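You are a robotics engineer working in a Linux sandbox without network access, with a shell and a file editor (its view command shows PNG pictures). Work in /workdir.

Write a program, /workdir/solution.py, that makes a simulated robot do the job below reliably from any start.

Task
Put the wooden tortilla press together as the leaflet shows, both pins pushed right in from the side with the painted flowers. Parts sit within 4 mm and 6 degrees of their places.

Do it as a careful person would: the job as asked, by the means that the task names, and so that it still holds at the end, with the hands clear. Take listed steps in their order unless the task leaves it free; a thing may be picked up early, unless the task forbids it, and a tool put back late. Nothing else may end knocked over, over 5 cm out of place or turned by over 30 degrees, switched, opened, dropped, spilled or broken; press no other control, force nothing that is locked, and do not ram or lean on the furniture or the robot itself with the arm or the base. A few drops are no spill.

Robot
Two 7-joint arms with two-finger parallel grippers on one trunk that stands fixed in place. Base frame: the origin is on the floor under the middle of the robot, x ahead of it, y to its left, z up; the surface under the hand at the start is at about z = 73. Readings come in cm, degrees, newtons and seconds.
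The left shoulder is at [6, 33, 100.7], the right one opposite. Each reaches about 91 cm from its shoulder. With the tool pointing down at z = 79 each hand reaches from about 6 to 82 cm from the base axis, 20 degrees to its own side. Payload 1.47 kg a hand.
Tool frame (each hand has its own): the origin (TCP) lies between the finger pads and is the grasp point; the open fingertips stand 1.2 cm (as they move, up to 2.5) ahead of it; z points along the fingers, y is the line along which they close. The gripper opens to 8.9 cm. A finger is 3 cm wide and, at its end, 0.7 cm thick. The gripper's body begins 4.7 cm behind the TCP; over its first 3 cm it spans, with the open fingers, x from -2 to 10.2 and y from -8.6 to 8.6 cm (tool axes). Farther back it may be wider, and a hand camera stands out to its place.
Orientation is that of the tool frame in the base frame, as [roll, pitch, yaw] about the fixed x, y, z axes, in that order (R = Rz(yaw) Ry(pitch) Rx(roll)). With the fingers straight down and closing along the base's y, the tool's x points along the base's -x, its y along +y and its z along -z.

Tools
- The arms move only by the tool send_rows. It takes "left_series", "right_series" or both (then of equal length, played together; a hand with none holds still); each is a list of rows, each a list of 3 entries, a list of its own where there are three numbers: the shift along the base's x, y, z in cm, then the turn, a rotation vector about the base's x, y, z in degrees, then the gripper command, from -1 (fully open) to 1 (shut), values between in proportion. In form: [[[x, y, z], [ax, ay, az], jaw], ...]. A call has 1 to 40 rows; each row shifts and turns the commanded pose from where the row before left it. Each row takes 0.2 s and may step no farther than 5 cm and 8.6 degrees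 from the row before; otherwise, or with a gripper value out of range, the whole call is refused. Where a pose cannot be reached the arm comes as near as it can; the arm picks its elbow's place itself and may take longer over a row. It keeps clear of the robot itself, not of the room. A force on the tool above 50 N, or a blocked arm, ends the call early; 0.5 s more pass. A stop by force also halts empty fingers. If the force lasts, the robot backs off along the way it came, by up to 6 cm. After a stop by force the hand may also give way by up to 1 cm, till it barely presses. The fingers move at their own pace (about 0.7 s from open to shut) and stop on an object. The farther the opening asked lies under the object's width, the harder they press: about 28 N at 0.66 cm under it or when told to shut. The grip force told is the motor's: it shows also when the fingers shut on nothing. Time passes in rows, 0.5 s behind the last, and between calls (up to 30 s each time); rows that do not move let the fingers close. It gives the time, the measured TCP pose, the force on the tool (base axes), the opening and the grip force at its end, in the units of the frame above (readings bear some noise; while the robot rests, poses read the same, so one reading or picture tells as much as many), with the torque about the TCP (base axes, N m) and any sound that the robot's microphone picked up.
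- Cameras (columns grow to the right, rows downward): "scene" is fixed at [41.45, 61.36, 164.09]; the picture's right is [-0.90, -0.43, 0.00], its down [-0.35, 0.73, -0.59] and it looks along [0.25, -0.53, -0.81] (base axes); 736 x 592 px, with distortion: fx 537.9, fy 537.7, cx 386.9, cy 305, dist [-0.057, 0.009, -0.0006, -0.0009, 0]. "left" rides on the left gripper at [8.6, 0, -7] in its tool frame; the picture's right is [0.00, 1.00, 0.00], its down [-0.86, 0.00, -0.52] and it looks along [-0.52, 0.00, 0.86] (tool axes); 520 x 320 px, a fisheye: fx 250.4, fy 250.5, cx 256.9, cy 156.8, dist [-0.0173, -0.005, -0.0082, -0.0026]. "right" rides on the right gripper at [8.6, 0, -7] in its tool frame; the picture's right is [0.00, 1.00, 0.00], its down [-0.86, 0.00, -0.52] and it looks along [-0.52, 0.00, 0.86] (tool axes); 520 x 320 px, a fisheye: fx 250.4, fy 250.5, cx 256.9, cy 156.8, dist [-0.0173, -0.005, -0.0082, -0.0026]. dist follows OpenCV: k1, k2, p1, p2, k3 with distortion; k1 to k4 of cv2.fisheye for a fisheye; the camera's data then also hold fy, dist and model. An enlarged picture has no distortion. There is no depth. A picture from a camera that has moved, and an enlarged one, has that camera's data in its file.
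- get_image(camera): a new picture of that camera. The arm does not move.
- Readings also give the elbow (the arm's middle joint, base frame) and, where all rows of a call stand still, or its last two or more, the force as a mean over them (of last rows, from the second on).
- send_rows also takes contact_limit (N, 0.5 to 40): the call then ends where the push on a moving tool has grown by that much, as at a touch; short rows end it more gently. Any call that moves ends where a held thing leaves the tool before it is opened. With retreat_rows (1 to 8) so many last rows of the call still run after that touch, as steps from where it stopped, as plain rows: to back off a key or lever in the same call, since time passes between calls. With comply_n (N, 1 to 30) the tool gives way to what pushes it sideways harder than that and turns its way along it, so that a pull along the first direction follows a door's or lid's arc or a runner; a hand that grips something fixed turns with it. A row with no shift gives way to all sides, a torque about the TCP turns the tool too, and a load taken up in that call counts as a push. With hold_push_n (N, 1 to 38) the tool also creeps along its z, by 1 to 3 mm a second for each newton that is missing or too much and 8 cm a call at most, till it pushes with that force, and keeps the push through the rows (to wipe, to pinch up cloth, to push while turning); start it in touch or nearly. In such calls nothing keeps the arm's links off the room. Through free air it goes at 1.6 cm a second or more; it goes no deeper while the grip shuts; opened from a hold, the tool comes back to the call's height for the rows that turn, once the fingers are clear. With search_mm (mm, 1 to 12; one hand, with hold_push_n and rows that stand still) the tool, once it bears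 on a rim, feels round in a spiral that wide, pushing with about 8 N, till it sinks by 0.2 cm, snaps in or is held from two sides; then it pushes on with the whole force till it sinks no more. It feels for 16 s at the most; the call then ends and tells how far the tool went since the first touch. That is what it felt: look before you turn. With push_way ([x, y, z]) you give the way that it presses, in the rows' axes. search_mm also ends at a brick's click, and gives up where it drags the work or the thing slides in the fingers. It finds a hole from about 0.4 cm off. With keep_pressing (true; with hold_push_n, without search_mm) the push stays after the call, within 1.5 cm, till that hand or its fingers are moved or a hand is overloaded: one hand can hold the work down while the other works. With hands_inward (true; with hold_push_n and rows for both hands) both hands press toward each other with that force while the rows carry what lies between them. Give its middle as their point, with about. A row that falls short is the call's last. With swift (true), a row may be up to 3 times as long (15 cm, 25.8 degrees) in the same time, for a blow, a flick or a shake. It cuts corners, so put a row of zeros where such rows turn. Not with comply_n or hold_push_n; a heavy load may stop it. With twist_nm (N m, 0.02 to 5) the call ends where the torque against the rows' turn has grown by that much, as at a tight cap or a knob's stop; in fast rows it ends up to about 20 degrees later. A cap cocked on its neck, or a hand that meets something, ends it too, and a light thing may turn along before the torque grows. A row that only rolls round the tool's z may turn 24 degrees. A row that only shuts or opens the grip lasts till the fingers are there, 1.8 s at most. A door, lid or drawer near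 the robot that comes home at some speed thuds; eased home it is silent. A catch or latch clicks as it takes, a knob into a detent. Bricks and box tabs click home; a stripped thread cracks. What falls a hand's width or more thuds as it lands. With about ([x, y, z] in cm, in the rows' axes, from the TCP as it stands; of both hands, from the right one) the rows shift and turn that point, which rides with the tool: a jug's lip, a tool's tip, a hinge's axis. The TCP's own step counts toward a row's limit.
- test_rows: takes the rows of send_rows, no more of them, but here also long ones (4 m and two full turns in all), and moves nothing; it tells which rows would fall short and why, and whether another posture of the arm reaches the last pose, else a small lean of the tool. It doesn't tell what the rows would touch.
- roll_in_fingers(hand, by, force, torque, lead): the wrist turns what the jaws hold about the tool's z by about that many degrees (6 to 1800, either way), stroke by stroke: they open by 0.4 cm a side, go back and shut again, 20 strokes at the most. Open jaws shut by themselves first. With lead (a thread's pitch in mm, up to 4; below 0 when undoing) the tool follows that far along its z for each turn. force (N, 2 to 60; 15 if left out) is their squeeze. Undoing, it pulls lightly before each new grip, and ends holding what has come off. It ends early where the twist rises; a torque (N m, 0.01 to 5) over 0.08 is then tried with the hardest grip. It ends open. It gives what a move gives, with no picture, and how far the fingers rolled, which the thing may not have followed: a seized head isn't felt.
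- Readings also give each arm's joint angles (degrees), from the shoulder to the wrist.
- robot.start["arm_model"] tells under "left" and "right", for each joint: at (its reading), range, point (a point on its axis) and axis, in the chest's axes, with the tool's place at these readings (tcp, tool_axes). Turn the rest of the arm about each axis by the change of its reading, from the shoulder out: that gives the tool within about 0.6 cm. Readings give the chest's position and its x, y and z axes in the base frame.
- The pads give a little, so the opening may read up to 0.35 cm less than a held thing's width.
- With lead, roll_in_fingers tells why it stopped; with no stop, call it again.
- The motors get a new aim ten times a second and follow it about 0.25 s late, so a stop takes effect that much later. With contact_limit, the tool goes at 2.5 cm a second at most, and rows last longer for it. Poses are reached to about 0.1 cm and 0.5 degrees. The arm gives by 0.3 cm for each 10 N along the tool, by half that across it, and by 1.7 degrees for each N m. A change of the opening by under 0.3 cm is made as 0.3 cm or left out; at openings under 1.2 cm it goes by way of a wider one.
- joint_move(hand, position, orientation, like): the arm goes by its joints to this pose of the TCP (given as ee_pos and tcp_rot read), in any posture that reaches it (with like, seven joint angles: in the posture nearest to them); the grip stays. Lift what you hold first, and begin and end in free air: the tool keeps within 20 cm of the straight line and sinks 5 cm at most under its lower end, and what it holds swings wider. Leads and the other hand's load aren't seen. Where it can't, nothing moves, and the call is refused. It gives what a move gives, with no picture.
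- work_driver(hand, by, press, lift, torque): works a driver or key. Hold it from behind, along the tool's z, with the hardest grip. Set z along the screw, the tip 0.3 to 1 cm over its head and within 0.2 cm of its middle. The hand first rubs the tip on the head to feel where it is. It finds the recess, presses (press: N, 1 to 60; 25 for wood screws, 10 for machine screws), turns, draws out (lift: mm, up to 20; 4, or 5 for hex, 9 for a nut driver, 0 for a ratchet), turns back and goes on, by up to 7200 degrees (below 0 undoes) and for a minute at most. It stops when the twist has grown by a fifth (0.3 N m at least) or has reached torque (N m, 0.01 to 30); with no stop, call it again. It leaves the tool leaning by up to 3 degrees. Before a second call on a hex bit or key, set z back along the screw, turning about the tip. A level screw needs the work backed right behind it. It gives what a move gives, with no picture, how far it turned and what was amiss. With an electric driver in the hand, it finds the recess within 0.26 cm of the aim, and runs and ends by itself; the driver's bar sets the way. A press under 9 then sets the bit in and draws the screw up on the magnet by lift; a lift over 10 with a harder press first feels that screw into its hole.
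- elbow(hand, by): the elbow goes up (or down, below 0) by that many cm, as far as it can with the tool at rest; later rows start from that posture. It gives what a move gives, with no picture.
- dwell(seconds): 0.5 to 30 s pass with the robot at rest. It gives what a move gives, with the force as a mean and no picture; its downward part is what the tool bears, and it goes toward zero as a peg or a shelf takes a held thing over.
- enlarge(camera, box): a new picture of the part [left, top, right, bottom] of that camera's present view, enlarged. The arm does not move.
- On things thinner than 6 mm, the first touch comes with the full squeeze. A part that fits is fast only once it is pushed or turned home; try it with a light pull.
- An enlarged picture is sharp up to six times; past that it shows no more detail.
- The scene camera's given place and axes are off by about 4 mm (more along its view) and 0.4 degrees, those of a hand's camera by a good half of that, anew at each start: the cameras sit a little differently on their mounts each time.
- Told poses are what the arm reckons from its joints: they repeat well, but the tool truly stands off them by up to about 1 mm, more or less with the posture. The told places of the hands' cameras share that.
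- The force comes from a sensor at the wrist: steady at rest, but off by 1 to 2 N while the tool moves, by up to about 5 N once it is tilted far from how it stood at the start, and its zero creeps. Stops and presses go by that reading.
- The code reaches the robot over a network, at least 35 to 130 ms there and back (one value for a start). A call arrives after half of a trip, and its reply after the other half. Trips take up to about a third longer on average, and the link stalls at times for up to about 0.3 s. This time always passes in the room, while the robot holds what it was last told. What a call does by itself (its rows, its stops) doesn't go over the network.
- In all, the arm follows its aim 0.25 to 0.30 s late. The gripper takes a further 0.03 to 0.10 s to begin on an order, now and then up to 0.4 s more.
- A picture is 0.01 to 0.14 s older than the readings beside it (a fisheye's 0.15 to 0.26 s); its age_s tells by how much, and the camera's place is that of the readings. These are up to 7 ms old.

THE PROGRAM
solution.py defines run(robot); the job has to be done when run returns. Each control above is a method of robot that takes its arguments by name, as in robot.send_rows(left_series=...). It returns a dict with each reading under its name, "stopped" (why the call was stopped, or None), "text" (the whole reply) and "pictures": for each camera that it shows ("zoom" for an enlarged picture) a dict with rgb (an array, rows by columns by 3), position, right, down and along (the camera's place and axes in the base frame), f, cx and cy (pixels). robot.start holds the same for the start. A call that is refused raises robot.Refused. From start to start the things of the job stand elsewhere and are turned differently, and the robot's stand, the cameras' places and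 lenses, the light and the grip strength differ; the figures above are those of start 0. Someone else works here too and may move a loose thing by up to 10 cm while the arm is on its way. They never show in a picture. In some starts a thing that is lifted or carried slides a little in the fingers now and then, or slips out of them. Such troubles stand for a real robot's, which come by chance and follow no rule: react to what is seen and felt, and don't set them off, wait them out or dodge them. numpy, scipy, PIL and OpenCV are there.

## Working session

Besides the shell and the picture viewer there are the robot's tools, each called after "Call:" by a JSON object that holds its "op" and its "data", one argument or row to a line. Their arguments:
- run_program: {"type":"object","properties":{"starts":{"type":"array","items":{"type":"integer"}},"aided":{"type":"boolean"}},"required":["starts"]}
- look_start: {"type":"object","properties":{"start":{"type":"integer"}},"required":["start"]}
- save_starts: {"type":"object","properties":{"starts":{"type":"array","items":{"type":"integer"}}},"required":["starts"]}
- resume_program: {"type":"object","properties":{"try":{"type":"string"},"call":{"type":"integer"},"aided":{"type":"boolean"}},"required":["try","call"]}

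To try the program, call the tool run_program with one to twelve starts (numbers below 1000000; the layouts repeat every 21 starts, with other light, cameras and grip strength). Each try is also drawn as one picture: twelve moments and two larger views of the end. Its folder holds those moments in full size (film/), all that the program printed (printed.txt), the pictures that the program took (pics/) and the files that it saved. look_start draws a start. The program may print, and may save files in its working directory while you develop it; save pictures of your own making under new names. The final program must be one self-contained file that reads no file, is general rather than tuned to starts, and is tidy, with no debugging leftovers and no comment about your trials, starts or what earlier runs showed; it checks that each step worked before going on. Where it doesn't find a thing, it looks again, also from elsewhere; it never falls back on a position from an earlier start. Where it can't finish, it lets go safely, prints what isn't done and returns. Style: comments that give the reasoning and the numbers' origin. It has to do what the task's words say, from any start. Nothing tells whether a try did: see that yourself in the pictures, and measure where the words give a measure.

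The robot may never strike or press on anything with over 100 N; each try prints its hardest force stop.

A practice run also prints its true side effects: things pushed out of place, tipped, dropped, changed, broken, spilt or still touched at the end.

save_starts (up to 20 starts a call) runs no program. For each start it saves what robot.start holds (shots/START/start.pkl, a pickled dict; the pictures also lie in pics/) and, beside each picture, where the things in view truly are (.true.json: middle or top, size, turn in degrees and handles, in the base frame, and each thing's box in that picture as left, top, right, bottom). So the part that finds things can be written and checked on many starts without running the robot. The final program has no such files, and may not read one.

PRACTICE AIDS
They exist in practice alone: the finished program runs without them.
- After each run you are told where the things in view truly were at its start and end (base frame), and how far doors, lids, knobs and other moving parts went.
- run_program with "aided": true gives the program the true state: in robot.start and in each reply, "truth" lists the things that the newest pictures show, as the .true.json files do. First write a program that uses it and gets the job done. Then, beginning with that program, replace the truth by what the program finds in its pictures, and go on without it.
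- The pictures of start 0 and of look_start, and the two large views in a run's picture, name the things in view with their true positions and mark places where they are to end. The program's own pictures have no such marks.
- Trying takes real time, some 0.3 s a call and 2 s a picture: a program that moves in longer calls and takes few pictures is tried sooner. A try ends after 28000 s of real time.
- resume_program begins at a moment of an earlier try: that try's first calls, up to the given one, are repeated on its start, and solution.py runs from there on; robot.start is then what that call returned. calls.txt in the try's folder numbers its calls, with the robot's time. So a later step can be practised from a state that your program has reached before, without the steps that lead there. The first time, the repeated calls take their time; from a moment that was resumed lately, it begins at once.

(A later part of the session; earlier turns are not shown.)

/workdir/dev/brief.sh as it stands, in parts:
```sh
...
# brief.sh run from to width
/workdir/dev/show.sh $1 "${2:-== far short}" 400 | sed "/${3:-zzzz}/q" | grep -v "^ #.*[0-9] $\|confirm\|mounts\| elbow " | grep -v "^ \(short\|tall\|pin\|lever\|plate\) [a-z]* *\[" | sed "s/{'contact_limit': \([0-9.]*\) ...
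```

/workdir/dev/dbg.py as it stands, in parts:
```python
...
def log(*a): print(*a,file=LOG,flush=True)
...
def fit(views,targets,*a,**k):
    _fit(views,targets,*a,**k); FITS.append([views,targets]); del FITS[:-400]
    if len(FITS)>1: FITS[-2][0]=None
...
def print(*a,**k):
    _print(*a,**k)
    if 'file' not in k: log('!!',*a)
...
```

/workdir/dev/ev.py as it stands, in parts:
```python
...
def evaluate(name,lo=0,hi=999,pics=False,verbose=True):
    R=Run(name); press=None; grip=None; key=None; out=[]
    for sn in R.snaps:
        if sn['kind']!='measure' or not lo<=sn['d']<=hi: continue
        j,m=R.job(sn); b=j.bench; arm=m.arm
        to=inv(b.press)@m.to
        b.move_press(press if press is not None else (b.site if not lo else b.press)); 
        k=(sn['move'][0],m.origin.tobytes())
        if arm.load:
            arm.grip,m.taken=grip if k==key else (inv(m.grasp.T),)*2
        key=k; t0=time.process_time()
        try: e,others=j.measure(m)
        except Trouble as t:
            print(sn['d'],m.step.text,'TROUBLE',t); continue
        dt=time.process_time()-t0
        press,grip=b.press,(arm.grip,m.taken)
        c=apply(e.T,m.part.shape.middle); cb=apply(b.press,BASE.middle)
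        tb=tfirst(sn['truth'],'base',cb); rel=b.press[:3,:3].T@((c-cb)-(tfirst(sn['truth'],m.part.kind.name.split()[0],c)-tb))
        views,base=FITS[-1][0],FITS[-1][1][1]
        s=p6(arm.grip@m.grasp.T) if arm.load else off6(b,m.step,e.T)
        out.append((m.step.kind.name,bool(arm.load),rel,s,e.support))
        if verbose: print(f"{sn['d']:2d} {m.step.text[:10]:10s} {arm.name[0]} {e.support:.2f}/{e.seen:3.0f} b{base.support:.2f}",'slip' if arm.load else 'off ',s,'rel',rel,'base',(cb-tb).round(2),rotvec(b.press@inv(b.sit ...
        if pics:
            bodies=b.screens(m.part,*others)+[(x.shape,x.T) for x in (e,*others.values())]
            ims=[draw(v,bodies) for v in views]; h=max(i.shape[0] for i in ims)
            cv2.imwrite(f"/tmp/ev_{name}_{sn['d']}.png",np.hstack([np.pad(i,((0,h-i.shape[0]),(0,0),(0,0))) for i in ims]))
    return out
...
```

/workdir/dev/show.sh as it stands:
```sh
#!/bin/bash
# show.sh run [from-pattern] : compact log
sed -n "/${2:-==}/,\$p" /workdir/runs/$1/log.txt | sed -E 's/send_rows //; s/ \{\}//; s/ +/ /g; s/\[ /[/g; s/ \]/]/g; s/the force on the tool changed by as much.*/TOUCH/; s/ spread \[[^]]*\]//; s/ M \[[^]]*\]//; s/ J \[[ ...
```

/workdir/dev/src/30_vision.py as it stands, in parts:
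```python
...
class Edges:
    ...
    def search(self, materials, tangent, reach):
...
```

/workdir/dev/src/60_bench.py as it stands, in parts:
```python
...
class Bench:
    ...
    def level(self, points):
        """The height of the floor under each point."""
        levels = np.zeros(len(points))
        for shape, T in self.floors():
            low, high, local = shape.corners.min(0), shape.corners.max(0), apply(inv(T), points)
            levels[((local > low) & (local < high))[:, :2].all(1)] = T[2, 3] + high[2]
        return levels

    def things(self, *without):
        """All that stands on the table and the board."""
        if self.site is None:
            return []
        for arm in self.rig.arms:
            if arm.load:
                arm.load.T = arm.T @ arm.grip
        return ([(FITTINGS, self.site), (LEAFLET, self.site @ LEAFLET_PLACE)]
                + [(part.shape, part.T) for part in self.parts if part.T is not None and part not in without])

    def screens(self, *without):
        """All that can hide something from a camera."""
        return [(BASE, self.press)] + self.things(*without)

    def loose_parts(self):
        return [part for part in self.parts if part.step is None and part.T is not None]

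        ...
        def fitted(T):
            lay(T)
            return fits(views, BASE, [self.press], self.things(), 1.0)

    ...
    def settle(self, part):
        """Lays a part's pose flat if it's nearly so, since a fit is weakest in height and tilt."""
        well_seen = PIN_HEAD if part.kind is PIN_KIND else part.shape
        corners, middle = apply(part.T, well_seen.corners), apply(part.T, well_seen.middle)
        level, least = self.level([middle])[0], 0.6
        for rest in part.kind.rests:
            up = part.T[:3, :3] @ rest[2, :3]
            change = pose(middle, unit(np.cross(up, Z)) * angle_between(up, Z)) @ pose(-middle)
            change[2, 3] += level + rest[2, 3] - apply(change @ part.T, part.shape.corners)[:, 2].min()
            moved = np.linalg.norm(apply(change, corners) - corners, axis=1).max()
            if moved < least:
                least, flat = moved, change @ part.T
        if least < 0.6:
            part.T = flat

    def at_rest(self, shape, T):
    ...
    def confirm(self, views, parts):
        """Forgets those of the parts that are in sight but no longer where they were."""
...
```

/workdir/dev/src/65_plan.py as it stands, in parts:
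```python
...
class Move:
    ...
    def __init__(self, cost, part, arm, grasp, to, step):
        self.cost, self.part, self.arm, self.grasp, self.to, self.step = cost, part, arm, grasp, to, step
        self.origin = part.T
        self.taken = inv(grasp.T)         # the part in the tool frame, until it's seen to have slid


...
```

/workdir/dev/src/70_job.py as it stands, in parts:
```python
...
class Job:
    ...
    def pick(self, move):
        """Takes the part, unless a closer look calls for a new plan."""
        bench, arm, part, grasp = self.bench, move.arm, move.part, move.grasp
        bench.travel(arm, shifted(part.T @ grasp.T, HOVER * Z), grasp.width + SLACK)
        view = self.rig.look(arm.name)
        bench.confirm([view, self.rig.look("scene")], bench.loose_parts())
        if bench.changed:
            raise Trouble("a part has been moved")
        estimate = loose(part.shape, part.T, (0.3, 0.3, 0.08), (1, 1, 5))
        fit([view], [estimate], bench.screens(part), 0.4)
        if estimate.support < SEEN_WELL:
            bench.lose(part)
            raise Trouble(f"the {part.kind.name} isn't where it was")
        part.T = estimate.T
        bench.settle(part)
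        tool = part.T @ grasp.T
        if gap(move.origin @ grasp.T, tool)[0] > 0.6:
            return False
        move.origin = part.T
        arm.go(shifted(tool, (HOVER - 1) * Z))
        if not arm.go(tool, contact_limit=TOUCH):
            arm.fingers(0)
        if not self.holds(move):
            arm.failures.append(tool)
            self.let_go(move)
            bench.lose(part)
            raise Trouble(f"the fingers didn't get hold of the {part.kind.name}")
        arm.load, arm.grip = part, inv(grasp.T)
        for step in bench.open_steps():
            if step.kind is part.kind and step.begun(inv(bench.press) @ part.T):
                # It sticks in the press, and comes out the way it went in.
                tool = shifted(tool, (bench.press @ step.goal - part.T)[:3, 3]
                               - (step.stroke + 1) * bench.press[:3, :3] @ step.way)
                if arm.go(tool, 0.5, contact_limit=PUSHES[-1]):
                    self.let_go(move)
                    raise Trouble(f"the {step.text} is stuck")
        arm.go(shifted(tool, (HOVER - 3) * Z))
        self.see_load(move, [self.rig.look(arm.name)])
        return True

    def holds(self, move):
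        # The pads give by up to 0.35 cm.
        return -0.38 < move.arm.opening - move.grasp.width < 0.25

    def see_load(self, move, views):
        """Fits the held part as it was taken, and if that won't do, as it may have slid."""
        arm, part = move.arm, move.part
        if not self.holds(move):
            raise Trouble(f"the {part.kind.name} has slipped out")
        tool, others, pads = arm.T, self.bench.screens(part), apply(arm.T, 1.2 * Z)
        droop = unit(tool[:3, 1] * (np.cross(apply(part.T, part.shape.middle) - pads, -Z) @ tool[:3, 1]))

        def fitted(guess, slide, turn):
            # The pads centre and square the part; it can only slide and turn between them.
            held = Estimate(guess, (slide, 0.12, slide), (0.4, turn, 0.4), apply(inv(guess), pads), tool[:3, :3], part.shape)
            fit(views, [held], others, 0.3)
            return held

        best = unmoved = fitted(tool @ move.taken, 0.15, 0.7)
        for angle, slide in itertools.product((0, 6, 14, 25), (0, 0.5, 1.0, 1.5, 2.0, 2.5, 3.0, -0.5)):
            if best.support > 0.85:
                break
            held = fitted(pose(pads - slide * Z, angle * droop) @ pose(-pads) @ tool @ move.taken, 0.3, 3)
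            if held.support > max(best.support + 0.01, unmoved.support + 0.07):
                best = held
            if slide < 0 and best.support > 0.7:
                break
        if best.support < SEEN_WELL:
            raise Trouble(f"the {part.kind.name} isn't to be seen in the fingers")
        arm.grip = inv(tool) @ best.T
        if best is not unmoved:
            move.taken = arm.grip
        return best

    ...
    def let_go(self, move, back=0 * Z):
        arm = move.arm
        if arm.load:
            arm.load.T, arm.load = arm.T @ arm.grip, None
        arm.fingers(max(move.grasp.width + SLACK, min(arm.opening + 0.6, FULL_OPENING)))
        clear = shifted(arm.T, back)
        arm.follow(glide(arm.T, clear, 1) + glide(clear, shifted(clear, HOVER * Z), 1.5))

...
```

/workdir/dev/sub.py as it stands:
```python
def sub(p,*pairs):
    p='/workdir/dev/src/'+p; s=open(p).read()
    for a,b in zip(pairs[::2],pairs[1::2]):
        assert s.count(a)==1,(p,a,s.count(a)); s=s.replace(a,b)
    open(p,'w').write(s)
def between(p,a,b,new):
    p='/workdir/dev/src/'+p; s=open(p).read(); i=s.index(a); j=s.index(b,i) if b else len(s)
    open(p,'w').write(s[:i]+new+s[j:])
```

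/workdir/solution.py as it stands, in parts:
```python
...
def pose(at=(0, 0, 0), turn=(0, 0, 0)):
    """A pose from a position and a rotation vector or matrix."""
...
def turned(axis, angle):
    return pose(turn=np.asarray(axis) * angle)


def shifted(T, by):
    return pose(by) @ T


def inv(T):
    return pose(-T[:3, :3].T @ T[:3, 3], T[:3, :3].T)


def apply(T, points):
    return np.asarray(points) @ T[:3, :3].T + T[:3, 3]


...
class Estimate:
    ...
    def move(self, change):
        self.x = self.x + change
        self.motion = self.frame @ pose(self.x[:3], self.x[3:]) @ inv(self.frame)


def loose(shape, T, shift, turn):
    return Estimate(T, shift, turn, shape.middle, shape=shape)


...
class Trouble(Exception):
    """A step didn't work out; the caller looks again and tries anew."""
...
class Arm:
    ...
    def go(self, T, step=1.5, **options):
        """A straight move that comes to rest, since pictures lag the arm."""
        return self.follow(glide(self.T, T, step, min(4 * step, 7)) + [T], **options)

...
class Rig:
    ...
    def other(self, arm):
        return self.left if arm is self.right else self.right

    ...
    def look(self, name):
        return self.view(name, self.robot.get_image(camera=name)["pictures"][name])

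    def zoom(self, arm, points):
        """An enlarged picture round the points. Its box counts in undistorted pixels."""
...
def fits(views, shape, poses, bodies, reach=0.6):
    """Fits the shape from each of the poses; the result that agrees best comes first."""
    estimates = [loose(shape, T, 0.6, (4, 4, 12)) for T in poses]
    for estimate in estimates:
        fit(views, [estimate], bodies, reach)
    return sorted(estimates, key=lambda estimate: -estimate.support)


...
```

View /workdir/runs/018_start17/d034_conf.jpg

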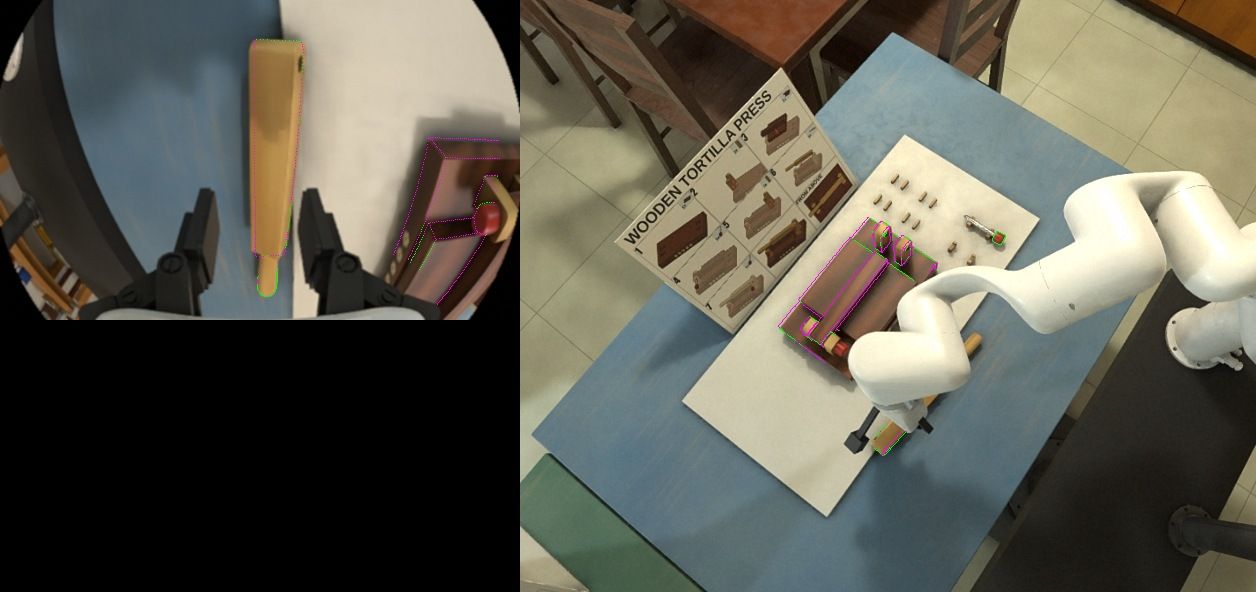

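```bash
cd /workdir; cp -r dev/src dev/src_v5; python3 - <<'E'
exec(open('dev/sub.py').read())
sub('60_bench.py',
'''    def things(self, *without):''','''    def on_one_floor(self, part):
        """Otherwise it lies across an edge, and may be rolled or tilted there."""
        return np.ptp(self.level(apply(part.T, part.shape.corners))) < 0.1

    def things(self, *without):''',
'''        if least < 0.6:
            part.T = flat
''','''        if least < (0.6 if self.on_one_floor(part) else 0.2):
            part.T = flat
''')
sub('70_job.py',
'''        view = self.rig.look(arm.name)
        bench.confirm([view, self.rig.look("scene")], bench.loose_parts())
        if bench.changed:
            raise Trouble("a part has been moved")
        estimate = loose(part.shape, part.T, (0.3, 0.3, 0.08), (1, 1, 5))
        fit([view], [estimate], bench.screens(part), 0.4)
''','''        views = [self.rig.look(arm.name), self.rig.look("scene")]
        bench.confirm(views, bench.loose_parts())
        if bench.changed:
            raise Trouble("a part has been moved")
        if bench.on_one_floor(part):
            estimate = loose(part.shape, part.T, (0.3, 0.3, 0.08), (1, 1, 5))
            fit(views[:1], [estimate], bench.screens(part), 0.4)
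        else:
            length = np.eye(3)[np.ptp(part.shape.corners, axis=0).argmax()]
            rolled = [part.T @ turned(length, roll) for roll in (0, -8, 8, -16, 16)]
            estimate = fits(views + [self.side_view(move)], part.shape, rolled, bench.screens(part), 0.4)[0]
''',
'''        if not self.holds(move):
            arm.failures.append(tool)''','''        # Gripped a little askew, a part squares itself only as it comes off the table.
        if not self.holds(move, 0.8):
            arm.failures.append(tool)''',
'''        self.see_load(move, [self.rig.look(arm.name)])
        return True

    def holds(self, move):
        # The pads give by up to 0.35 cm.
        return -0.38 < move.arm.opening - move.grasp.width < 0.25

    def see_load(self, move, views):
        """Fits the held part as it was taken, and if that won't do, as it may have slid."""
        arm, part = move.arm, move.part
        if not self.holds(move):
            raise Trouble(f"the {part.kind.name} has slipped out")
        tool, others, pads = arm.T, self.bench.screens(part), apply(arm.T, 1.2 * Z)
''','''        self.see_load(move)
        return True

    def holds(self, move, over=0.25):
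        # The pads give by up to 0.35 cm.
        return -0.38 < move.arm.opening - move.grasp.width < over

    def side_view(self, move):
        """The part as the parked hand sees it, with 3 cm of its surroundings."""
        corners = apply(move.part.T, move.part.shape.corners)
        return self.rig.zoom(self.rig.other(move.arm), np.vstack([corners + 3 * axis for axis in (X, -X, Y, -Y, Z, -Z)]))

    def see_load(self, move, views=None):
        """Fits the held part as it was last seen, and if that won't do, as it may have slid."""
        arm, part = move.arm, move.part
        if not self.holds(move):
            raise Trouble(f"the {part.kind.name} has slipped out")
        tool, others, pads = arm.T, self.bench.screens(part), apply(arm.T, 1.2 * Z)
        views = views or [self.rig.look(arm.name), self.side_view(move)]
''',
'''        best = unmoved = fitted(tool @ move.taken, 0.15, 0.7)
        for angle, slide in itertools.product((0, 6, 14, 25), (0, 0.5, 1.0, 1.5, 2.0, 2.5, 3.0, -0.5)):
            if best.support > 0.85:
                break
            held = fitted(pose(pads - slide * Z, angle * droop) @ pose(-pads) @ tool @ move.taken, 0.3, 3)
            if held.support > max(best.support + 0.01, unmoved.support + 0.07):
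                best = held
            if slide < 0 and best.support > 0.7:
                break
''','''        def merit(held):
            # An outline speaks for a pose by as much as it fits better than a false one.
            return (held.support - 0.3) * held.seen

        best = unmoved = fitted(tool @ move.taken, 0.15, 0.7)
        to_beat = merit(unmoved) + 0.07 * unmoved.seen + 0.5
        for angle, slide in itertools.product((0, 6, 14, 25), (0, 0.5, 1.0, 1.5, 2.0, 2.5, 3.0, -0.5)):
            if best.support > 0.85:
                break
            held = fitted(pose(pads - slide * Z, angle * droop) @ pose(-pads) @ tool @ inv(move.grasp.T), 0.3, 3)
            if merit(held) > to_beat:
                best, to_beat = held, merit(held) + 0.01 * held.seen
            if slide < 0 and best.support > 0.7:
                break
''',
'''        self.see_load(move, [self.rig.look(arm.name)])
        arm.go(shifted(place @ inv(arm.grip), -0.4 * Z), step=0.3, contact_limit=4)
        if not self.holds(move):
            raise Trouble(f"the {move.part.kind.name} has slipped out")
        self.let_go(move)
        self.bench.settle(move.part)
''','''        self.see_load(move)
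        arm.go(shifted(place @ inv(arm.grip), 2.5 * Z))
        arm.go(shifted(place @ inv(arm.grip), -2 * Z), step=0.25, contact_limit=4)
        if not self.holds(move):
            raise Trouble(f"the {move.part.kind.name} has slipped out")
        self.let_go(move)
        move.part.T = place
''',
'''                self.see_load(move, [self.rig.look(arm.name)])
                place''','''                self.see_load(move)
                place''')
E
grep -n "see_load" dev/src/*.py; python3 dev/build.py dev/dbg.py; python3 -c "import ast;ast.parse(open('solution.py').read())"; cat dev/build.py
```

```text
dev/src/70_job.py:103:        self.see_load(move)
dev/src/70_job.py:115:    def see_load(self, move, views=None):
dev/src/70_job.py:154:        self.see_load(move)
dev/src/70_job.py:177:                self.see_load(move)
dev/src/70_job.py:215:        estimate = self.see_load(move, views) if arm.load else loose(part.shape, part.T, 0.3, 3)
#!/usr/bin/env python3
# build.py [extra files...] : concatenates src/*.py (+ experiment files) into solution.py
import glob,sys
open('/workdir/solution.py','w').write(''.join(open(f).read() for f in sorted(glob.glob('/workdir/dev/src/*.py'))+sys.argv[1:]))
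```

```bash
cd /workdir; python3 - <<'E'
exec(open('dev/sub.py').read())
sub('70_job.py',
'''        for angle, slide in itertools.product((0, 6, 14, 25), (0, 0.5, 1.0, 1.5, 2.0, 2.5, 3.0, -0.5)):
            if best.support > 0.85:
                break
            held = fitted(pose(pads - slide * Z, angle * droop) @ pose(-pads) @ tool @ inv(move.grasp.T), 0.3, 3)
''','''        for angle, slide, start in itertools.product((0, 6, 14, 25), (0, 0.5, 1.0, 1.5, 2.0, 2.5, 3.0, -0.5), move.grips):
            if best.support > 0.85:
                break
            held = fitted(pose(pads - slide * Z, angle * droop) @ pose(-pads) @ tool @ start, 0.3, 3)
''','fitted(tool @ move.taken, 0.15, 0.7)','fitted(tool @ move.grips[-1], 0.15, 0.7)',
'''            if slide < 0 and best.support > 0.7:
''','''            if slide < 0 and best.support > 0.7:
''',
'            move.taken = arm.grip\n','            move.grips[1:] = [arm.grip]\n')
sub('65_plan.py',"self.taken = inv(grasp.T)         # the part in the tool frame, until it's seen to have slid","self.grips = [inv(grasp.T)]       # the part in the tool frame as taken, and as last seen to have slid")
E
sed -i 's/arm.grip,m.taken=grip if k==key else (inv(m.grasp.T),)\*2/arm.grip,m.grips=grip if k==key else (inv(m.grasp.T),[inv(m.grasp.T)])/; s/(arm.grip,m.taken)/(arm.grip,m.grips)/' dev/ev.py
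python3 dev/build.py dev/dbg.py
```

```text
(no output)
```

Call:
{"op": "run_program", "data": {
  "starts": [1,3,4,13,16,18],
  "aided": true
}}

```text
start 1: the program ran to its end; ended at 590 s after 364 calls; force stops 0; side effects: none; picture: runs/019_start1/film.png
truly, at the start (base frame, cm): short post middle [72.7, -15.2, 77.6], turned -90.0 degrees; short post middle [84.9, -27.3, 77.6], turned 64.0 degrees; tall post middle [76.6, -30.4, 79.0], turned -60.0 degrees; tall post middle [82.8, -6.4, 79.0], turned -89.0 degrees; wooden press plate middle [71.2, 32.6, 76.3], turned 161.0 degrees; wooden press lever middle [50.5, 14.5, 75.2], turned 72.0 degrees; press pin middle [59.1, -15.3, 75.6], turned -90.0 degrees; press pin middle [59.1, -22.3, 75.6], turned -90.0 degrees
truly, at the end (base frame, cm): short post middle [73.3, 16.1, 78.5], turned 90.0 degrees; short post middle [68.2, 16.1, 78.5], turned 90.0 degrees; tall post middle [73.3, -6.5, 79.9], turned -90.0 degrees; tall post middle [68.2, -6.5, 79.9], turned -90.0 degrees; wooden press plate middle [70.8, 7.0, 79.7], turned -90.0 degrees; wooden press lever middle [70.9, 6.9, 83.4], turned -90.0 degrees; press pin middle [70.2, 16.0, 80.6], turned -90.0 degrees; press pin middle [70.1, -6.5, 83.3], turned -90.0 degrees; coconut bar middle [44.0, 74.1, 73.9], turned -175.0 degrees
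The press is together.

start 3: the program ran to its end; ended at 486 s after 330 calls; force stops 0; side effects: none; picture: runs/019_start3/film.png
truly, at the start (base frame, cm): short post middle [65.2, -18.0, 77.6], turned -172.0 degrees; short post middle [72.2, -35.3, 77.6], turned -37.0 degrees; tall post middle [65.7, -33.7, 79.0], turned -112.0 degrees; tall post middle [71.1, -19.7, 79.0], turned -14.0 degrees; wooden press plate middle [65.9, 26.3, 76.3], turned 0.0 degrees; wooden press lever middle [41.4, -1.9, 74.3], turned 99.0 degrees; press pin middle [54.1, -20.3, 75.6], turned -90.0 degrees; press pin middle [54.1, -27.3, 75.6], turned -90.0 degrees; wooden press base middle [65.7, -0.2, 75.6], turned -90.0 degrees; press board middle [63.7, -0.2, 74.3], turned -90.0 degrees
truly, at the end (base frame, cm): short post middle [68.2, 11.1, 78.5], turned -90.0 degrees; short post middle [63.2, 11.1, 78.5], turned 90.0 degrees; tall post middle [63.2, -11.5, 79.9], turned -89.0 degrees; tall post middle [68.3, -11.5, 79.9], turned 90.0 degrees; wooden press plate middle [65.8, 2.1, 79.7], turned -90.0 degrees; wooden press lever middle [65.7, 2.0, 83.4], turned -89.0 degrees; press pin middle [65.2, 11.0, 80.6], turned -90.0 degrees; press pin middle [65.1, -11.4, 83.4], turned -89.0 degrees; coconut bar middle [39.0, 69.1, 73.9], turned -175.0 degrees; milk fudge middle [53.0, 70.1, 73.9], turned 176.0 degrees
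truly, parts that move: pink gift box right inner wall turns from 90 (shut) to 0 (open) degrees: 0 at the start, 0 to 0 on the way, 0 at the end; pink gift box right wall top turns from 90 (shut) to 0 (open) degrees: 0 at the start, 0 to 0 on the way, 0 at the end
The press is together.

start 4: the program ran to its end; ended at 515 s after 362 calls; force stops 0; side effects: none; picture: runs/019_start4/film.png
truly, at the start (base frame, cm): short post middle [67.7, -25.2, 77.6], turned -90.0 degrees; short post middle [63.0, -26.3, 77.6], turned 105.0 degrees; tall post middle [63.4, -35.0, 79.0], turned -14.0 degrees; tall post middle [71.8, -24.2, 79.0], turned -47.0 degrees; wooden press plate middle [64.0, 22.0, 76.3], turned 17.0 degrees; wooden press lever middle [46.9, -7.5, 75.2], turned -66.0 degrees; press pin middle [54.1, -25.3, 75.6], turned -90.0 degrees; press pin middle [54.1, -32.3, 75.6], turned -90.0 degrees; wooden press base middle [65.7, -5.2, 75.6], turned -90.0 degrees; press board middle [63.7, -5.2, 74.3], turned -90.0 degrees
truly, at the end (base frame, cm): short post middle [63.2, 6.1, 78.5], turned 90.0 degrees; short post middle [68.2, 6.1, 78.5], turned -90.0 degrees; tall post middle [68.3, -16.5, 79.9], turned 90.0 degrees; tall post middle [63.2, -16.5, 79.9], turned 90.0 degrees; wooden press plate middle [65.8, -2.9, 79.7], turned -90.0 degrees; wooden press lever middle [65.8, -3.0, 83.4], turned -90.0 degrees; press pin middle [65.1, 6.1, 80.6], turned -90.0 degrees; press pin middle [65.2, -16.4, 83.3], turned -90.0 degrees; coconut bar middle [39.0, 64.1, 73.9], turned -175.0 degrees; milk fudge middle [53.0, 65.1, 73.9], turned 176.0 degrees; pink gift box right outer wall middle [42.0, 77.4, 73.1], turned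 to -0.0 degrees (shut 90.0, open 0.0)
truly, parts that move: pink gift box right inner wall turns from 90 (shut) to 0 (open) degrees: 0 at the start, 0 to 0 on the way, 0 at the end; pink gift box right wall top turns from 90 (shut) to 0 (open) degrees: 0 at the start, 0 to 0 on the way, 0 at the end; pink gift box right front ear turns from 90 (shut) to 0 (open) degrees: -0 at the start, -0 to -0 on the way, -0 at the end; pink gift box right outer wall turns from 90 (shut) to 0 (open) degrees: -0 at the start, -0 to -0 on the way, -0 at the end
Trying again: the far tall post doesn't sit in its place.
The press is together.

start 13: the program ran to its end; ended at 448 s after 315 calls; force stops 0; side effects: none; picture: runs/019_start13/film.png
truly, at the start (base frame, cm): short post middle [67.7, -25.2, 77.6], turned -90.0 degrees; short post middle [63.2, -41.8, 77.6], turned -12.0 degrees; tall post middle [69.0, -40.5, 79.0], turned 8.0 degrees; tall post middle [78.2, -15.2, 79.0], turned 169.0 degrees; wooden press plate middle [66.6, 30.3, 76.3], turned -57.0 degrees; wooden press lever middle [42.3, -4.0, 74.8], turned 65.0 degrees; press pin middle [54.1, -25.3, 75.6], turned -90.0 degrees; press pin middle [54.1, -32.3, 75.6], turned -90.0 degrees; wooden press base middle [65.7, -5.2, 75.6], turned -90.0 degrees; press board middle [63.7, -5.2, 74.3], turned -90.0 degrees
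truly, at the end (base frame, cm): short post middle [68.2, 6.1, 78.5], turned 90.0 degrees; short post middle [63.2, 6.1, 78.5], turned -90.0 degrees; tall post middle [68.3, -16.5, 79.9], turned -90.0 degrees; tall post middle [63.2, -16.5, 79.9], turned 90.0 degrees; wooden press plate middle [65.8, -2.9, 79.7], turned -90.0 degrees; wooden press lever middle [65.9, -3.0, 83.4], turned -90.0 degrees; press pin middle [65.2, 6.1, 80.6], turned -90.0 degrees; press pin middle [65.2, -16.5, 83.3], turned -90.0 degrees; coconut bar middle [39.0, 64.1, 73.9], turned -175.0 degrees; pink gift box right inner wall middle [42.0, 71.8, 73.1], turned to 0.0 degrees (shut 90.0, open 0.0); milk fudge middle [53.0, 65.1, 73.9], turned 176.0 degrees; pink gift box right wall top middle [42.0, 74.6, 73.1], turned to 0.0 degrees (shut 90.0, open 0.0); pink gift box right front ear middle [34.2, 77.9, 73.1], turned to -0.0 degrees (shut 90.0, open 0.0); pink gift box right outer wall middle [42.0, 77.4, 73.1], turned to -0.0 degrees (shut 90.0, open 0.0)
truly, parts that move: pink gift box right inner wall turns from 90 (shut) to 0 (open) degrees: 0 at the start, 0 to 0 on the way, 0 at the end; pink gift box right wall top turns from 90 (shut) to 0 (open) degrees: 0 at the start, 0 to 0 on the way, 0 at the end; pink gift box right front ear turns from 90 (shut) to 0 (open) degrees: -0 at the start, -0 to -0 on the way, -0 at the end; pink gift box right outer wall turns from 90 (shut) to 0 (open) degrees: -0 at the start, -0 to -0 on the way, -0 at the end
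The press is together.

start 16: the program ran to its end; ended at 445 s after 328 calls; force stops 0; side effects: none; picture: runs/019_start16/film.png
truly, at the start (base frame, cm): short post middle [72.7, -20.2, 77.6], turned -90.0 degrees; short post middle [85.5, -29.8, 77.6], turned 135.0 degrees; tall post middle [69.7, -30.3, 79.0], turned 83.0 degrees; tall post middle [68.6, -19.9, 79.0], turned -20.0 degrees; wooden press plate middle [71.4, 29.8, 76.3], turned -13.0 degrees; wooden press lever middle [43.8, -5.7, 74.9], turned -16.0 degrees; press pin middle [59.1, -20.3, 75.6], turned -90.0 degrees; press pin middle [59.1, -27.3, 75.6], turned -90.0 degrees; wooden press base middle [70.7, -0.2, 75.6], turned -90.0 degrees; press board middle [68.7, -0.2, 74.3], turned -90.0 degrees
truly, at the end (base frame, cm): short post middle [68.2, 11.1, 78.5], turned -90.0 degrees; short post middle [73.2, 11.1, 78.5], turned 89.0 degrees; tall post middle [73.3, -11.5, 79.9], turned 90.0 degrees; tall post middle [68.2, -11.5, 79.9], turned 90.0 degrees; wooden press plate middle [70.8, 2.1, 79.7], turned -90.0 degrees; wooden press lever middle [70.7, 2.0, 83.4], turned -89.0 degrees; press pin middle [70.2, 11.1, 80.6], turned -90.0 degrees; press pin middle [70.2, -11.5, 83.3], turned -90.0 degrees; coconut bar middle [44.0, 69.1, 73.9], turned -175.0 degrees
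truly, parts that move: pink gift box right inner wall turns from 90 (shut) to 0 (open) degrees: 0 at the start, 0 to 0 on the way, 0 at the end
The press is together.

start 18: the program ran to its end; ended at 456 s after 314 calls; force stops 0; side effects: none; picture: runs/019_start18/film.png
truly, at the start (base frame, cm): short post middle [77.5, -6.5, 77.6], turned 102.0 degrees; short post middle [69.6, -43.8, 77.6], turned -86.0 degrees; tall post middle [74.5, -40.3, 79.0], turned -36.0 degrees; tall post middle [75.2, -30.2, 79.0], turned -90.0 degrees; wooden press plate middle [61.7, 22.3, 76.3], turned 107.0 degrees; wooden press lever middle [43.2, -21.8, 74.6], turned -85.0 degrees; press pin middle [54.1, -30.3, 75.6], turned -90.0 degrees; press pin middle [54.1, -37.3, 75.6], turned -90.0 degrees; wooden press base middle [65.7, -10.2, 75.6], turned -90.0 degrees; press board middle [63.7, -10.2, 74.3], turned -90.0 degrees
truly, at the end (base frame, cm): short post middle [63.2, 1.1, 78.5], turned 90.0 degrees; short post middle [68.2, 1.1, 78.6], turned -90.0 degrees; tall post middle [68.3, -21.5, 79.9], turned -90.0 degrees; tall post middle [63.2, -21.5, 79.9], turned -90.0 degrees; wooden press plate middle [65.8, -7.9, 79.7], turned -90.0 degrees; wooden press lever middle [65.9, -8.1, 83.4], turned -90.0 degrees; press pin middle [65.2, -21.6, 83.3], turned -90.0 degrees; press pin middle [65.1, 1.2, 80.6], turned -90.0 degrees; coconut bar middle [39.0, 59.1, 73.9], turned -175.0 degrees; milk fudge middle [53.0, 60.1, 73.9], turned 176.0 degrees; pink gift box right outer wall middle [42.0, 72.4, 73.1], turned to -0.0 degrees (shut 90.0, open 0.0)
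truly, parts that move: pink gift box right lid wing turns from 90 (shut) to 0 (open) degrees: 0 at the start, 0 to 0 on the way, 0 at the end; pink gift box right inner wall turns from 90 (shut) to 0 (open) degrees: 0 at the start, 0 to 0 on the way, 0 at the end; pink gift box right back ear turns from 90 (shut) to 0 (open) degrees: 0 at the start, 0 to 0 on the way, 0 at the end; pink gift box right wall top turns from 90 (shut) to 0 (open) degrees: 0 at the start, 0 to 0 on the way, 0 at the end; pink gift box right front ear turns from 90 (shut) to 0 (open) degrees: -0 at the start, -0 to -0 on the way, -0 at the end; pink gift box right outer wall turns from 90 (shut) to 0 (open) degrees: -0 at the start, -0 to -0 on the way, -0 at the end
The press is together.
```

```bash
cd /workdir; dev/show.sh 019_start4 "== far tall" 230 | sed '/== near tall/q' | grep -v " elbow " | sed "s/{'contact_limit': \([0-9.]*\)}/c\1/; s/STOP stopped in row/STOP/; s/([a-z]* hand)//" | cut -c1-210
```

```text
== far tall post: tall post right cost 0.1 w1.8 from [63.3 -35.03 82.52] to [68.07 -16.49 83.32] final tilt 10
 #189 t311 r n16 at [63.08 -34.96 90.63] F [0.1 -0.8 0.2] w 3.12 
 confirm d022_conf.jpg pi:0.82/11 ta:0.90/33 ta:0.96/43 le:0.96/55
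 #192 t312 r n2 at [63.12 -34.93 89.75] F [-0.3 -0.7 -0.1] w 3.12 
 #193 t316 r n6 c6.0 at [63.11 -34.95 83.63] F [-0.3 -1. 0.3] w 3.08 
 #194 t316 r n1 at [63.11 -34.96 83.63] F [-0.3 -0.8 0.3] w 1.8 
 #195 t318 r n4 at [63.16 -34.85 87.76] F [-0.2 -1.2 -0.3] w 1.8 
 picked slip [-0.37 0.03 0.21 -0.09 -0.36 -0.14]
 #199 t322 r n17 at [67.97 -15.87 90.12] F [0. -0.5 -0.7] w 1.8 
 meas d023 sup 0.93/51 base 0.66 slip [-0.11 0.01 -0.13 -0.11 0.13 0.09] off [-0.42 -0.25 5.69 0.27 0.75 0.12] err [0.01 -0.01 0.08]
 #204 t325 r n5 c6.0 at [68.23 -16.36 87.53] F [0.2 -0.4 -0.6] w 1.8 
 meas d024 sup 0.87/41 base 0.69 slip [-0.13 0.02 -0.1 -0.15 0.22 -0.1] off [0.09 0.03 3.06 -0.3 0.33 -0.2] err [0.02 -0.05 0.07]
 #209 t332 r n33 c8 at [68.24 -16.24 86.52] F [-0.4 -0.5 -0.4] w 1.8 
 #210 t335 r n9 c8 at [68.17 -16.24 84.55] F [-1.1 -1.3 4.] w 1.8 
 #211 t336 r n1 at [68.16 -16.24 84.55] F [-0.3 -0.5 -0.1] w 3.15 
 #212 t338 r n6 at [68.12 -16.29 91.31] F [0.1 -0.7 -0.2] w 3.15 
 meas d025 sup 0.63/56 base 0.64 free off [0.07 -0.08 0.03 -0.93 -1.98 -4.69] err [-0.12 -0.25 0.04]
 #217 t340 r n6 at [68.2 -16.26 95.13] F [0. -0.4 -0.2] w 0.0 
 #218 t344 r n6 c6.0 at [68.2 -16.39 88.21] F [-0.1 -0.3 -0.1] w 0.0 
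 #219 t346 r n7 c11 at [68.27 -16.26 87.65] F [-0.7 -0.8 7.1] w 0.0 
 #220 t348 r n6 at [68.15 -16.45 94.53] F [-0.1 -0.7 -0.4] w 0.0 
 meas d026 sup 0.63/54 base 0.67 free off [0.1 -0.08 0.02 -0.83 -1.97 -4.86] err [-0.08 -0.26 0.07]
 #225 t350 r n4 at [68.21 -16.27 95.33] F [0. -0.6 -0.3] w 0.0 
 #226 t353 r n6 c6.0 at [68.27 -16.35 88.18] F [0. -0.6 -0.2] w 0.0 
 #227 t355 r n7 c11 at [68.42 -16.31 87.66] F [-0.7 -0.5 6.5] w 0.0 
 #228 t357 r n6 at [68.11 -16.28 94.71] F [-0.4 -0.4 -0.8] w 0.0 
 meas d027 sup 0.63/55 base 0.68 free off [0.09 -0.06 0.03 -0.76 -2.76 -3.95] err [-0.08 -0.3 0.05]
!! Trying again: the far tall post doesn't sit in its place.
== far tall post: tall post right cost 0.1 w1.8 from [68.17 -16.64 83.44] to [68.23 -16.55 83.42] final tilt 7
 #234 t365 r n33 at [68.09 -16.94 91.6] F [0.3 -0.6 0.6] w 0.0 
 #235 t366 r n1 at [68.09 -16.95 91.6] F [0.2 -0.4 0.5] w 3.08 
 confirm d028_conf.jpg pi:0.00/0 ta:0.84/22 ta:0.96/13 le:0.96/108
 #238 t368 r n2 at [68.1 -16.79 90.66] F [0. -0.6 0.5] w 3.08 
 #239 t371 r n6 c6.0 at [68.01 -16.78 84.63] F [-0.1 -0.6 0.5] w 3.08 
 #240 t372 r n1 at [68.08 -16.78 84.65] F [0.8 -0.7 0.3] w 1.8 
 #241 t374 r n8 c14 at [68.15 -16.73 88.08] F [0.1 -0.6 0.] w 1.8 
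 #242 t375 r n4 at [68.31 -16.67 92.11] F [0.2 -0.7 -0.1] w 1.8 
 picked slip [-0.34 -0.03 1.62 0.15 -3.77 0.07]
 #246 t383 r n32 at [68.31 -15.84 91.7] F [0. -0.8 -0.6] w 1.8 
 meas d029 sup 0.89/54 base 0.72 slip [-0.06 0.02 0.08 0.26 -2.82 0.23] off [-0.45 0.11 6.98 -0.2 0.86 -0.19] err [0.02 -0.04 -0.06]
 #251 t386 r n6 c6.0 at [68.13 -16.29 87.82] F [0.2 -0.5 -0.5] w 1.8 
 meas d030 sup 0.82/39 base 0.73 slip [-0.04 0.03 -0.01 0.31 -2.78 0.42] off [-0.03 -0.05 3.25 0.2 0.12 0.07] err [-0.02 -0.03 0.06]
 #256 t395 r n33 c8 at [68.24 -16.3 86.58] F [-0.4 -0.5 -0.5] w 1.8 
 #257 t397 r n9 c8 at [68.22 -16.31 84.62] F [-1.5 -1. 4.4] w 1.8 
 #258 t399 r n1 at [68.2 -16.32 84.62] F [0.1 -0.8 -0.1] w 3.05 
 #259 t401 r n6 at [68.17 -16.37 91.35] F [0. -0.6 -0.1] w 3.05 
 meas d031 sup 0.69/52 base 0.65 free off [0.01 0.01 0.04 -1.27 1.68 -1.37] err [-0.05 0.05 0.04]
== near tall post: tall post right cost 0.3 w1.8 from [71.79 -24.24 82.52] to [63.21 -16.52 83.39] final tilt 10
```

```bash
cd /workdir; cat > dev/sumry.py <<'E'
# sumry.py runs... : one line per move
import sys,re
for d in sys.argv[1:]:
    L=open(d+'/log.txt').read().split('\n'); print('#####',d); cur=None
    def flush():
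        if cur: print(cur['h'],'| m%d'%cur['m'],'sup %.2f'%cur['sup'],'b%.2f'%cur['b'],'F%.0f'%cur['F'],'c%d'%cur['c'],cur['slip'],cur['free'],*cur['x'])
    for l in L:
        if l.startswith('== '):
            flush()
            m=re.match(r'== (.*?): (\w+).* (left|right) cost (\S+) (w\S+) .* (final|stopover) tilt (\d+)',l)
            cur=dict(h=f'{m[1][:11]:11s} {m[2][:2]} {m[3][0]} {m[4]:>4s} {m[5]} {m[6][0]} {m[7]:>2s}' if m else l[:12],m=0,sup=1,b=1,F=0,c=0,slip='',free='',x=[])
        elif not cur: continue
        elif l.startswith('!!') and 'together' not in l: cur['x'].append(l[:70])
        elif 'meas d' in l or 'picked slip' in l:
            m=re.search(r'sup (\S+)/\d+ base (\S+)',l)
            if m: cur['m']+=1; cur['sup']=min(cur['sup'],float(m[1])); cur['b']=min(cur['b'],float(m[2]))
            m=re.search(r'slip \[(.*?)\]',l)
            if m:
                v=[float(x) for x in m[1].split()]
                if max(map(abs,v[:3]))>.35 or max(map(abs,v[3:]))>2.5: cur['slip']+=('P' if 'picked' in l else 'S')+'(%.1f,%.1f,%.0f)'%(v[0],v[2],v[4])
            m=re.search(r'free off \[(.*?)\]',l)
            if m:
                v=[float(x) for x in m[1].split()]; cur['free']+=' off%.2f/%.1f'%(sum(x*x for x in v[:3])**.5,sum(x*x for x in v[3:])**.5)
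        elif 'send_rows' in l:
            v=[float(x) for x in re.search(r' F \[(.*?)\]',l)[1].split()]; cur['F']=max(cur['F'],sum(x*x for x in v)**.5); cur['c']+='STOP' in l
    flush()
E
python3 dev/sumry.py runs/019_start{1,3,4,13,16,18}
```

```text
##### runs/019_start1
== survey 1  | m0 sup 1.00 b1.00 F0 c0  
far short p sh r  3.2 w1.8 s 10 | m0 sup 1.00 b1.00 F1 c1  
far short p sh l  0.5 w1.8 f 10 | m3 sup 0.89 b0.62 F2 c0   off0.05/0.3
near short  sh r  3.8 w3.0 f 30 | m3 sup 0.88 b0.72 F2 c0   off0.06/0.2
plate       pl l  0.9 w3.0 f  5 | m4 sup 0.67 b0.51 F5 c0   off0.10/0.2
plate's pin pi l  0.9 w2.3 f 15 | m3 sup 0.66 b0.58 F1 c1 P(0.1,-0.2,4)S(-0.0,-0.1,4)S(-0.0,-0.1,4)  off0.03/1.5
far tall po ta r  1.7 w3.0 f 10 | m5 sup 0.92 b0.56 F4 c0   off0.05/0.3
near tall p ta r  4.1 w3.0 f 30 | m4 sup 0.95 b0.58 F5 c0   off0.06/0.3
lever       le l  2.4 w3.0 f 20 | m3 sup 0.77 b0.60 F3 c0   off0.11/1.0
lever's pin pi r  1.3 w2.3 f  5 | m5 sup 0.64 b0.50 F3 c0   off0.13/0.3
##### runs/019_start3
== survey 1  | m0 sup 1.00 b1.00 F0 c0  
far short p sh r  2.4 w3.0 f 30 | m4 sup 0.86 b0.87 F2 c0   off0.06/0.6
near short  sh r  1.0 w1.8 f 20 | m3 sup 0.92 b0.82 F2 c0   off0.06/0.4
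plate       pl l  0.7 w3.0 f  0 | m3 sup 0.69 b0.62 F6 c0 S(-0.1,0.3,3)S(-0.1,0.3,3)  off0.03/0.3
plate's pin pi r  1.3 w2.3 f  0 | m3 sup 0.75 b0.57 F1 c1   off0.08/11.9
far tall po ta r  0.1 w1.8 f 10 | m6 sup 0.91 b0.73 F7 c1   off0.08/0.5
near tall p ta r  0.3 w1.8 f 10 | m4 sup 0.92 b0.70 F6 c0   off0.04/0.3
lever       le r  0.5 w3.0 f  0 | m3 sup 0.91 b0.70 F3 c0   off0.10/0.4
lever's pin pi r  1.7 w2.3 f  0 | m4 sup 0.72 b0.57 F2 c0   off0.16/0.6
##### runs/019_start4
== survey 1  | m0 sup 1.00 b1.00 F0 c0  
far short p sh r  1.5 w1.8 f 20 | m5 sup 0.90 b0.80 F4 c0 P(0.8,-0.6,4)  off0.06/0.3
near short  sh r  1.3 w3.0 f 10 | m3 sup 0.91 b0.76 F4 c0 S(0.1,0.4,-0)  off0.05/0.3
plate       pl l  0.6 w3.0 f  5 | m4 sup 0.68 b0.53 F5 c0 S(0.1,0.5,3)S(0.1,0.5,3)  off0.04/0.2
plate's pin pi r  1.5 w2.3 f  0 | m3 sup 0.73 b0.49 F3 c0   off0.10/0.5
far tall po ta r  0.1 w1.8 f 10 | m5 sup 0.63 b0.64 F7 c0 P(-0.4,0.2,-0)  off0.11/5.2 off0.13/5.3 off0.11/4.9 !! Trying again: the far tall post doesn't sit in its place.
far tall po ta r  0.1 w1.8 f  7 | m3 sup 0.69 b0.65 F5 c0 P(-0.3,1.6,-4)S(-0.1,0.1,-3)S(-0.0,-0.0,-3)  off0.04/2.5
near tall p ta r  0.3 w1.8 f 10 | m3 sup 0.90 b0.59 F4 c0 P(-0.4,1.7,-1)  off0.08/0.3
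lever       le r  0.6 w3.0 f  0 | m3 sup 0.80 b0.70 F3 c0 S(-0.1,0.0,5)S(-0.2,-0.0,5)  off0.16/0.2
lever's pin pi r  1.7 w2.3 f  0 | m4 sup 0.70 b0.62 F2 c0   off0.06/0.5
##### runs/019_start13
== survey 1  | m0 sup 1.00 b1.00 F0 c0  
far short p sh r  1.3 w1.8 f 20 | m3 sup 0.88 b0.87 F2 c0   off0.07/0.1
near short  sh r  0.4 w1.8 f 10 | m3 sup 0.84 b0.81 F3 c0   off0.05/0.5
plate       pl l  0.7 w3.0 f  5 | m4 sup 0.64 b0.56 F6 c0   off0.02/0.2
plate's pin pi r  1.6 w2.3 f  0 | m3 sup 0.79 b0.54 F1 c1   off0.07/0.3
far tall po ta r  0.1 w1.8 f 10 | m5 sup 0.93 b0.74 F4 c0   off0.07/0.3
near tall p ta r  1.1 w1.8 f 20 | m4 sup 0.92 b0.64 F6 c0   off0.08/0.4
lever       le r  0.5 w3.0 f  6 | m3 sup 0.85 b0.65 F4 c0   off0.08/0.5
lever's pin pi r  1.7 w2.3 f  0 | m3 sup 0.62 b0.66 F1 c1   off0.05/0.3
##### runs/019_start16
== survey 1  | m0 sup 1.00 b1.00 F0 c0  
far short p sh r  3.5 w3.0 f 41 | m3 sup 0.91 b0.73 F5 c0   off0.03/0.6
near short  sh r  2.7 w3.0 f 20 | m3 sup 0.87 b0.75 F7 c0   off0.05/0.3
plate       pl l  1.5 w3.0 f 15 | m4 sup 0.67 b0.52 F6 c0   off0.07/0.4
plate's pin pi l  1.3 w2.3 f 15 | m4 sup 0.56 b0.48 F3 c0   off0.05/1.2
far tall po ta r  1.2 w1.8 f 20 | m5 sup 0.91 b0.62 F3 c0   off0.06/0.3
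near tall p ta r  0.3 w1.8 f 10 | m3 sup 0.92 b0.64 F3 c0   off0.05/0.3
lever       le r  1.9 w3.0 f 12 | m4 sup 0.82 b0.57 F2 c0   off0.06/0.2
lever's pin pi r  1.8 w2.3 f  0 | m4 sup 0.64 b0.61 F2 c0   off0.06/0.4
##### runs/019_start18
== survey 1  | m0 sup 1.00 b1.00 F0 c0  
far short p sh r  0.7 w1.8 f 20 | m4 sup 0.84 b0.84 F5 c0   off0.06/0.2
near short  sh r  1.8 w3.0 f 20 | m4 sup 0.92 b0.77 F4 c0   off0.04/0.3
plate       pl l  1.3 w3.0 f 15 | m4 sup 0.69 b0.65 F6 c0   off0.10/0.3
plate's pin pi r  1.6 w2.3 f  0 | m4 sup 0.65 b0.55 F2 c0   off0.16/0.1
far tall po ta r  0.1 w1.8 f 10 | m3 sup 0.90 b0.68 F4 c0   off0.06/0.3
near tall p ta r  1.2 w1.8 f 10 | m3 sup 0.91 b0.68 F5 c0   off0.09/0.3
lever       le r  1.8 w3.0 f 14 | m3 sup 0.91 b0.66 F5 c0   off0.08/0.3
lever's pin pi r  1.7 w2.3 f  0 | m3 sup 0.65 b0.63 F1 c0   off0.06/0.4
```

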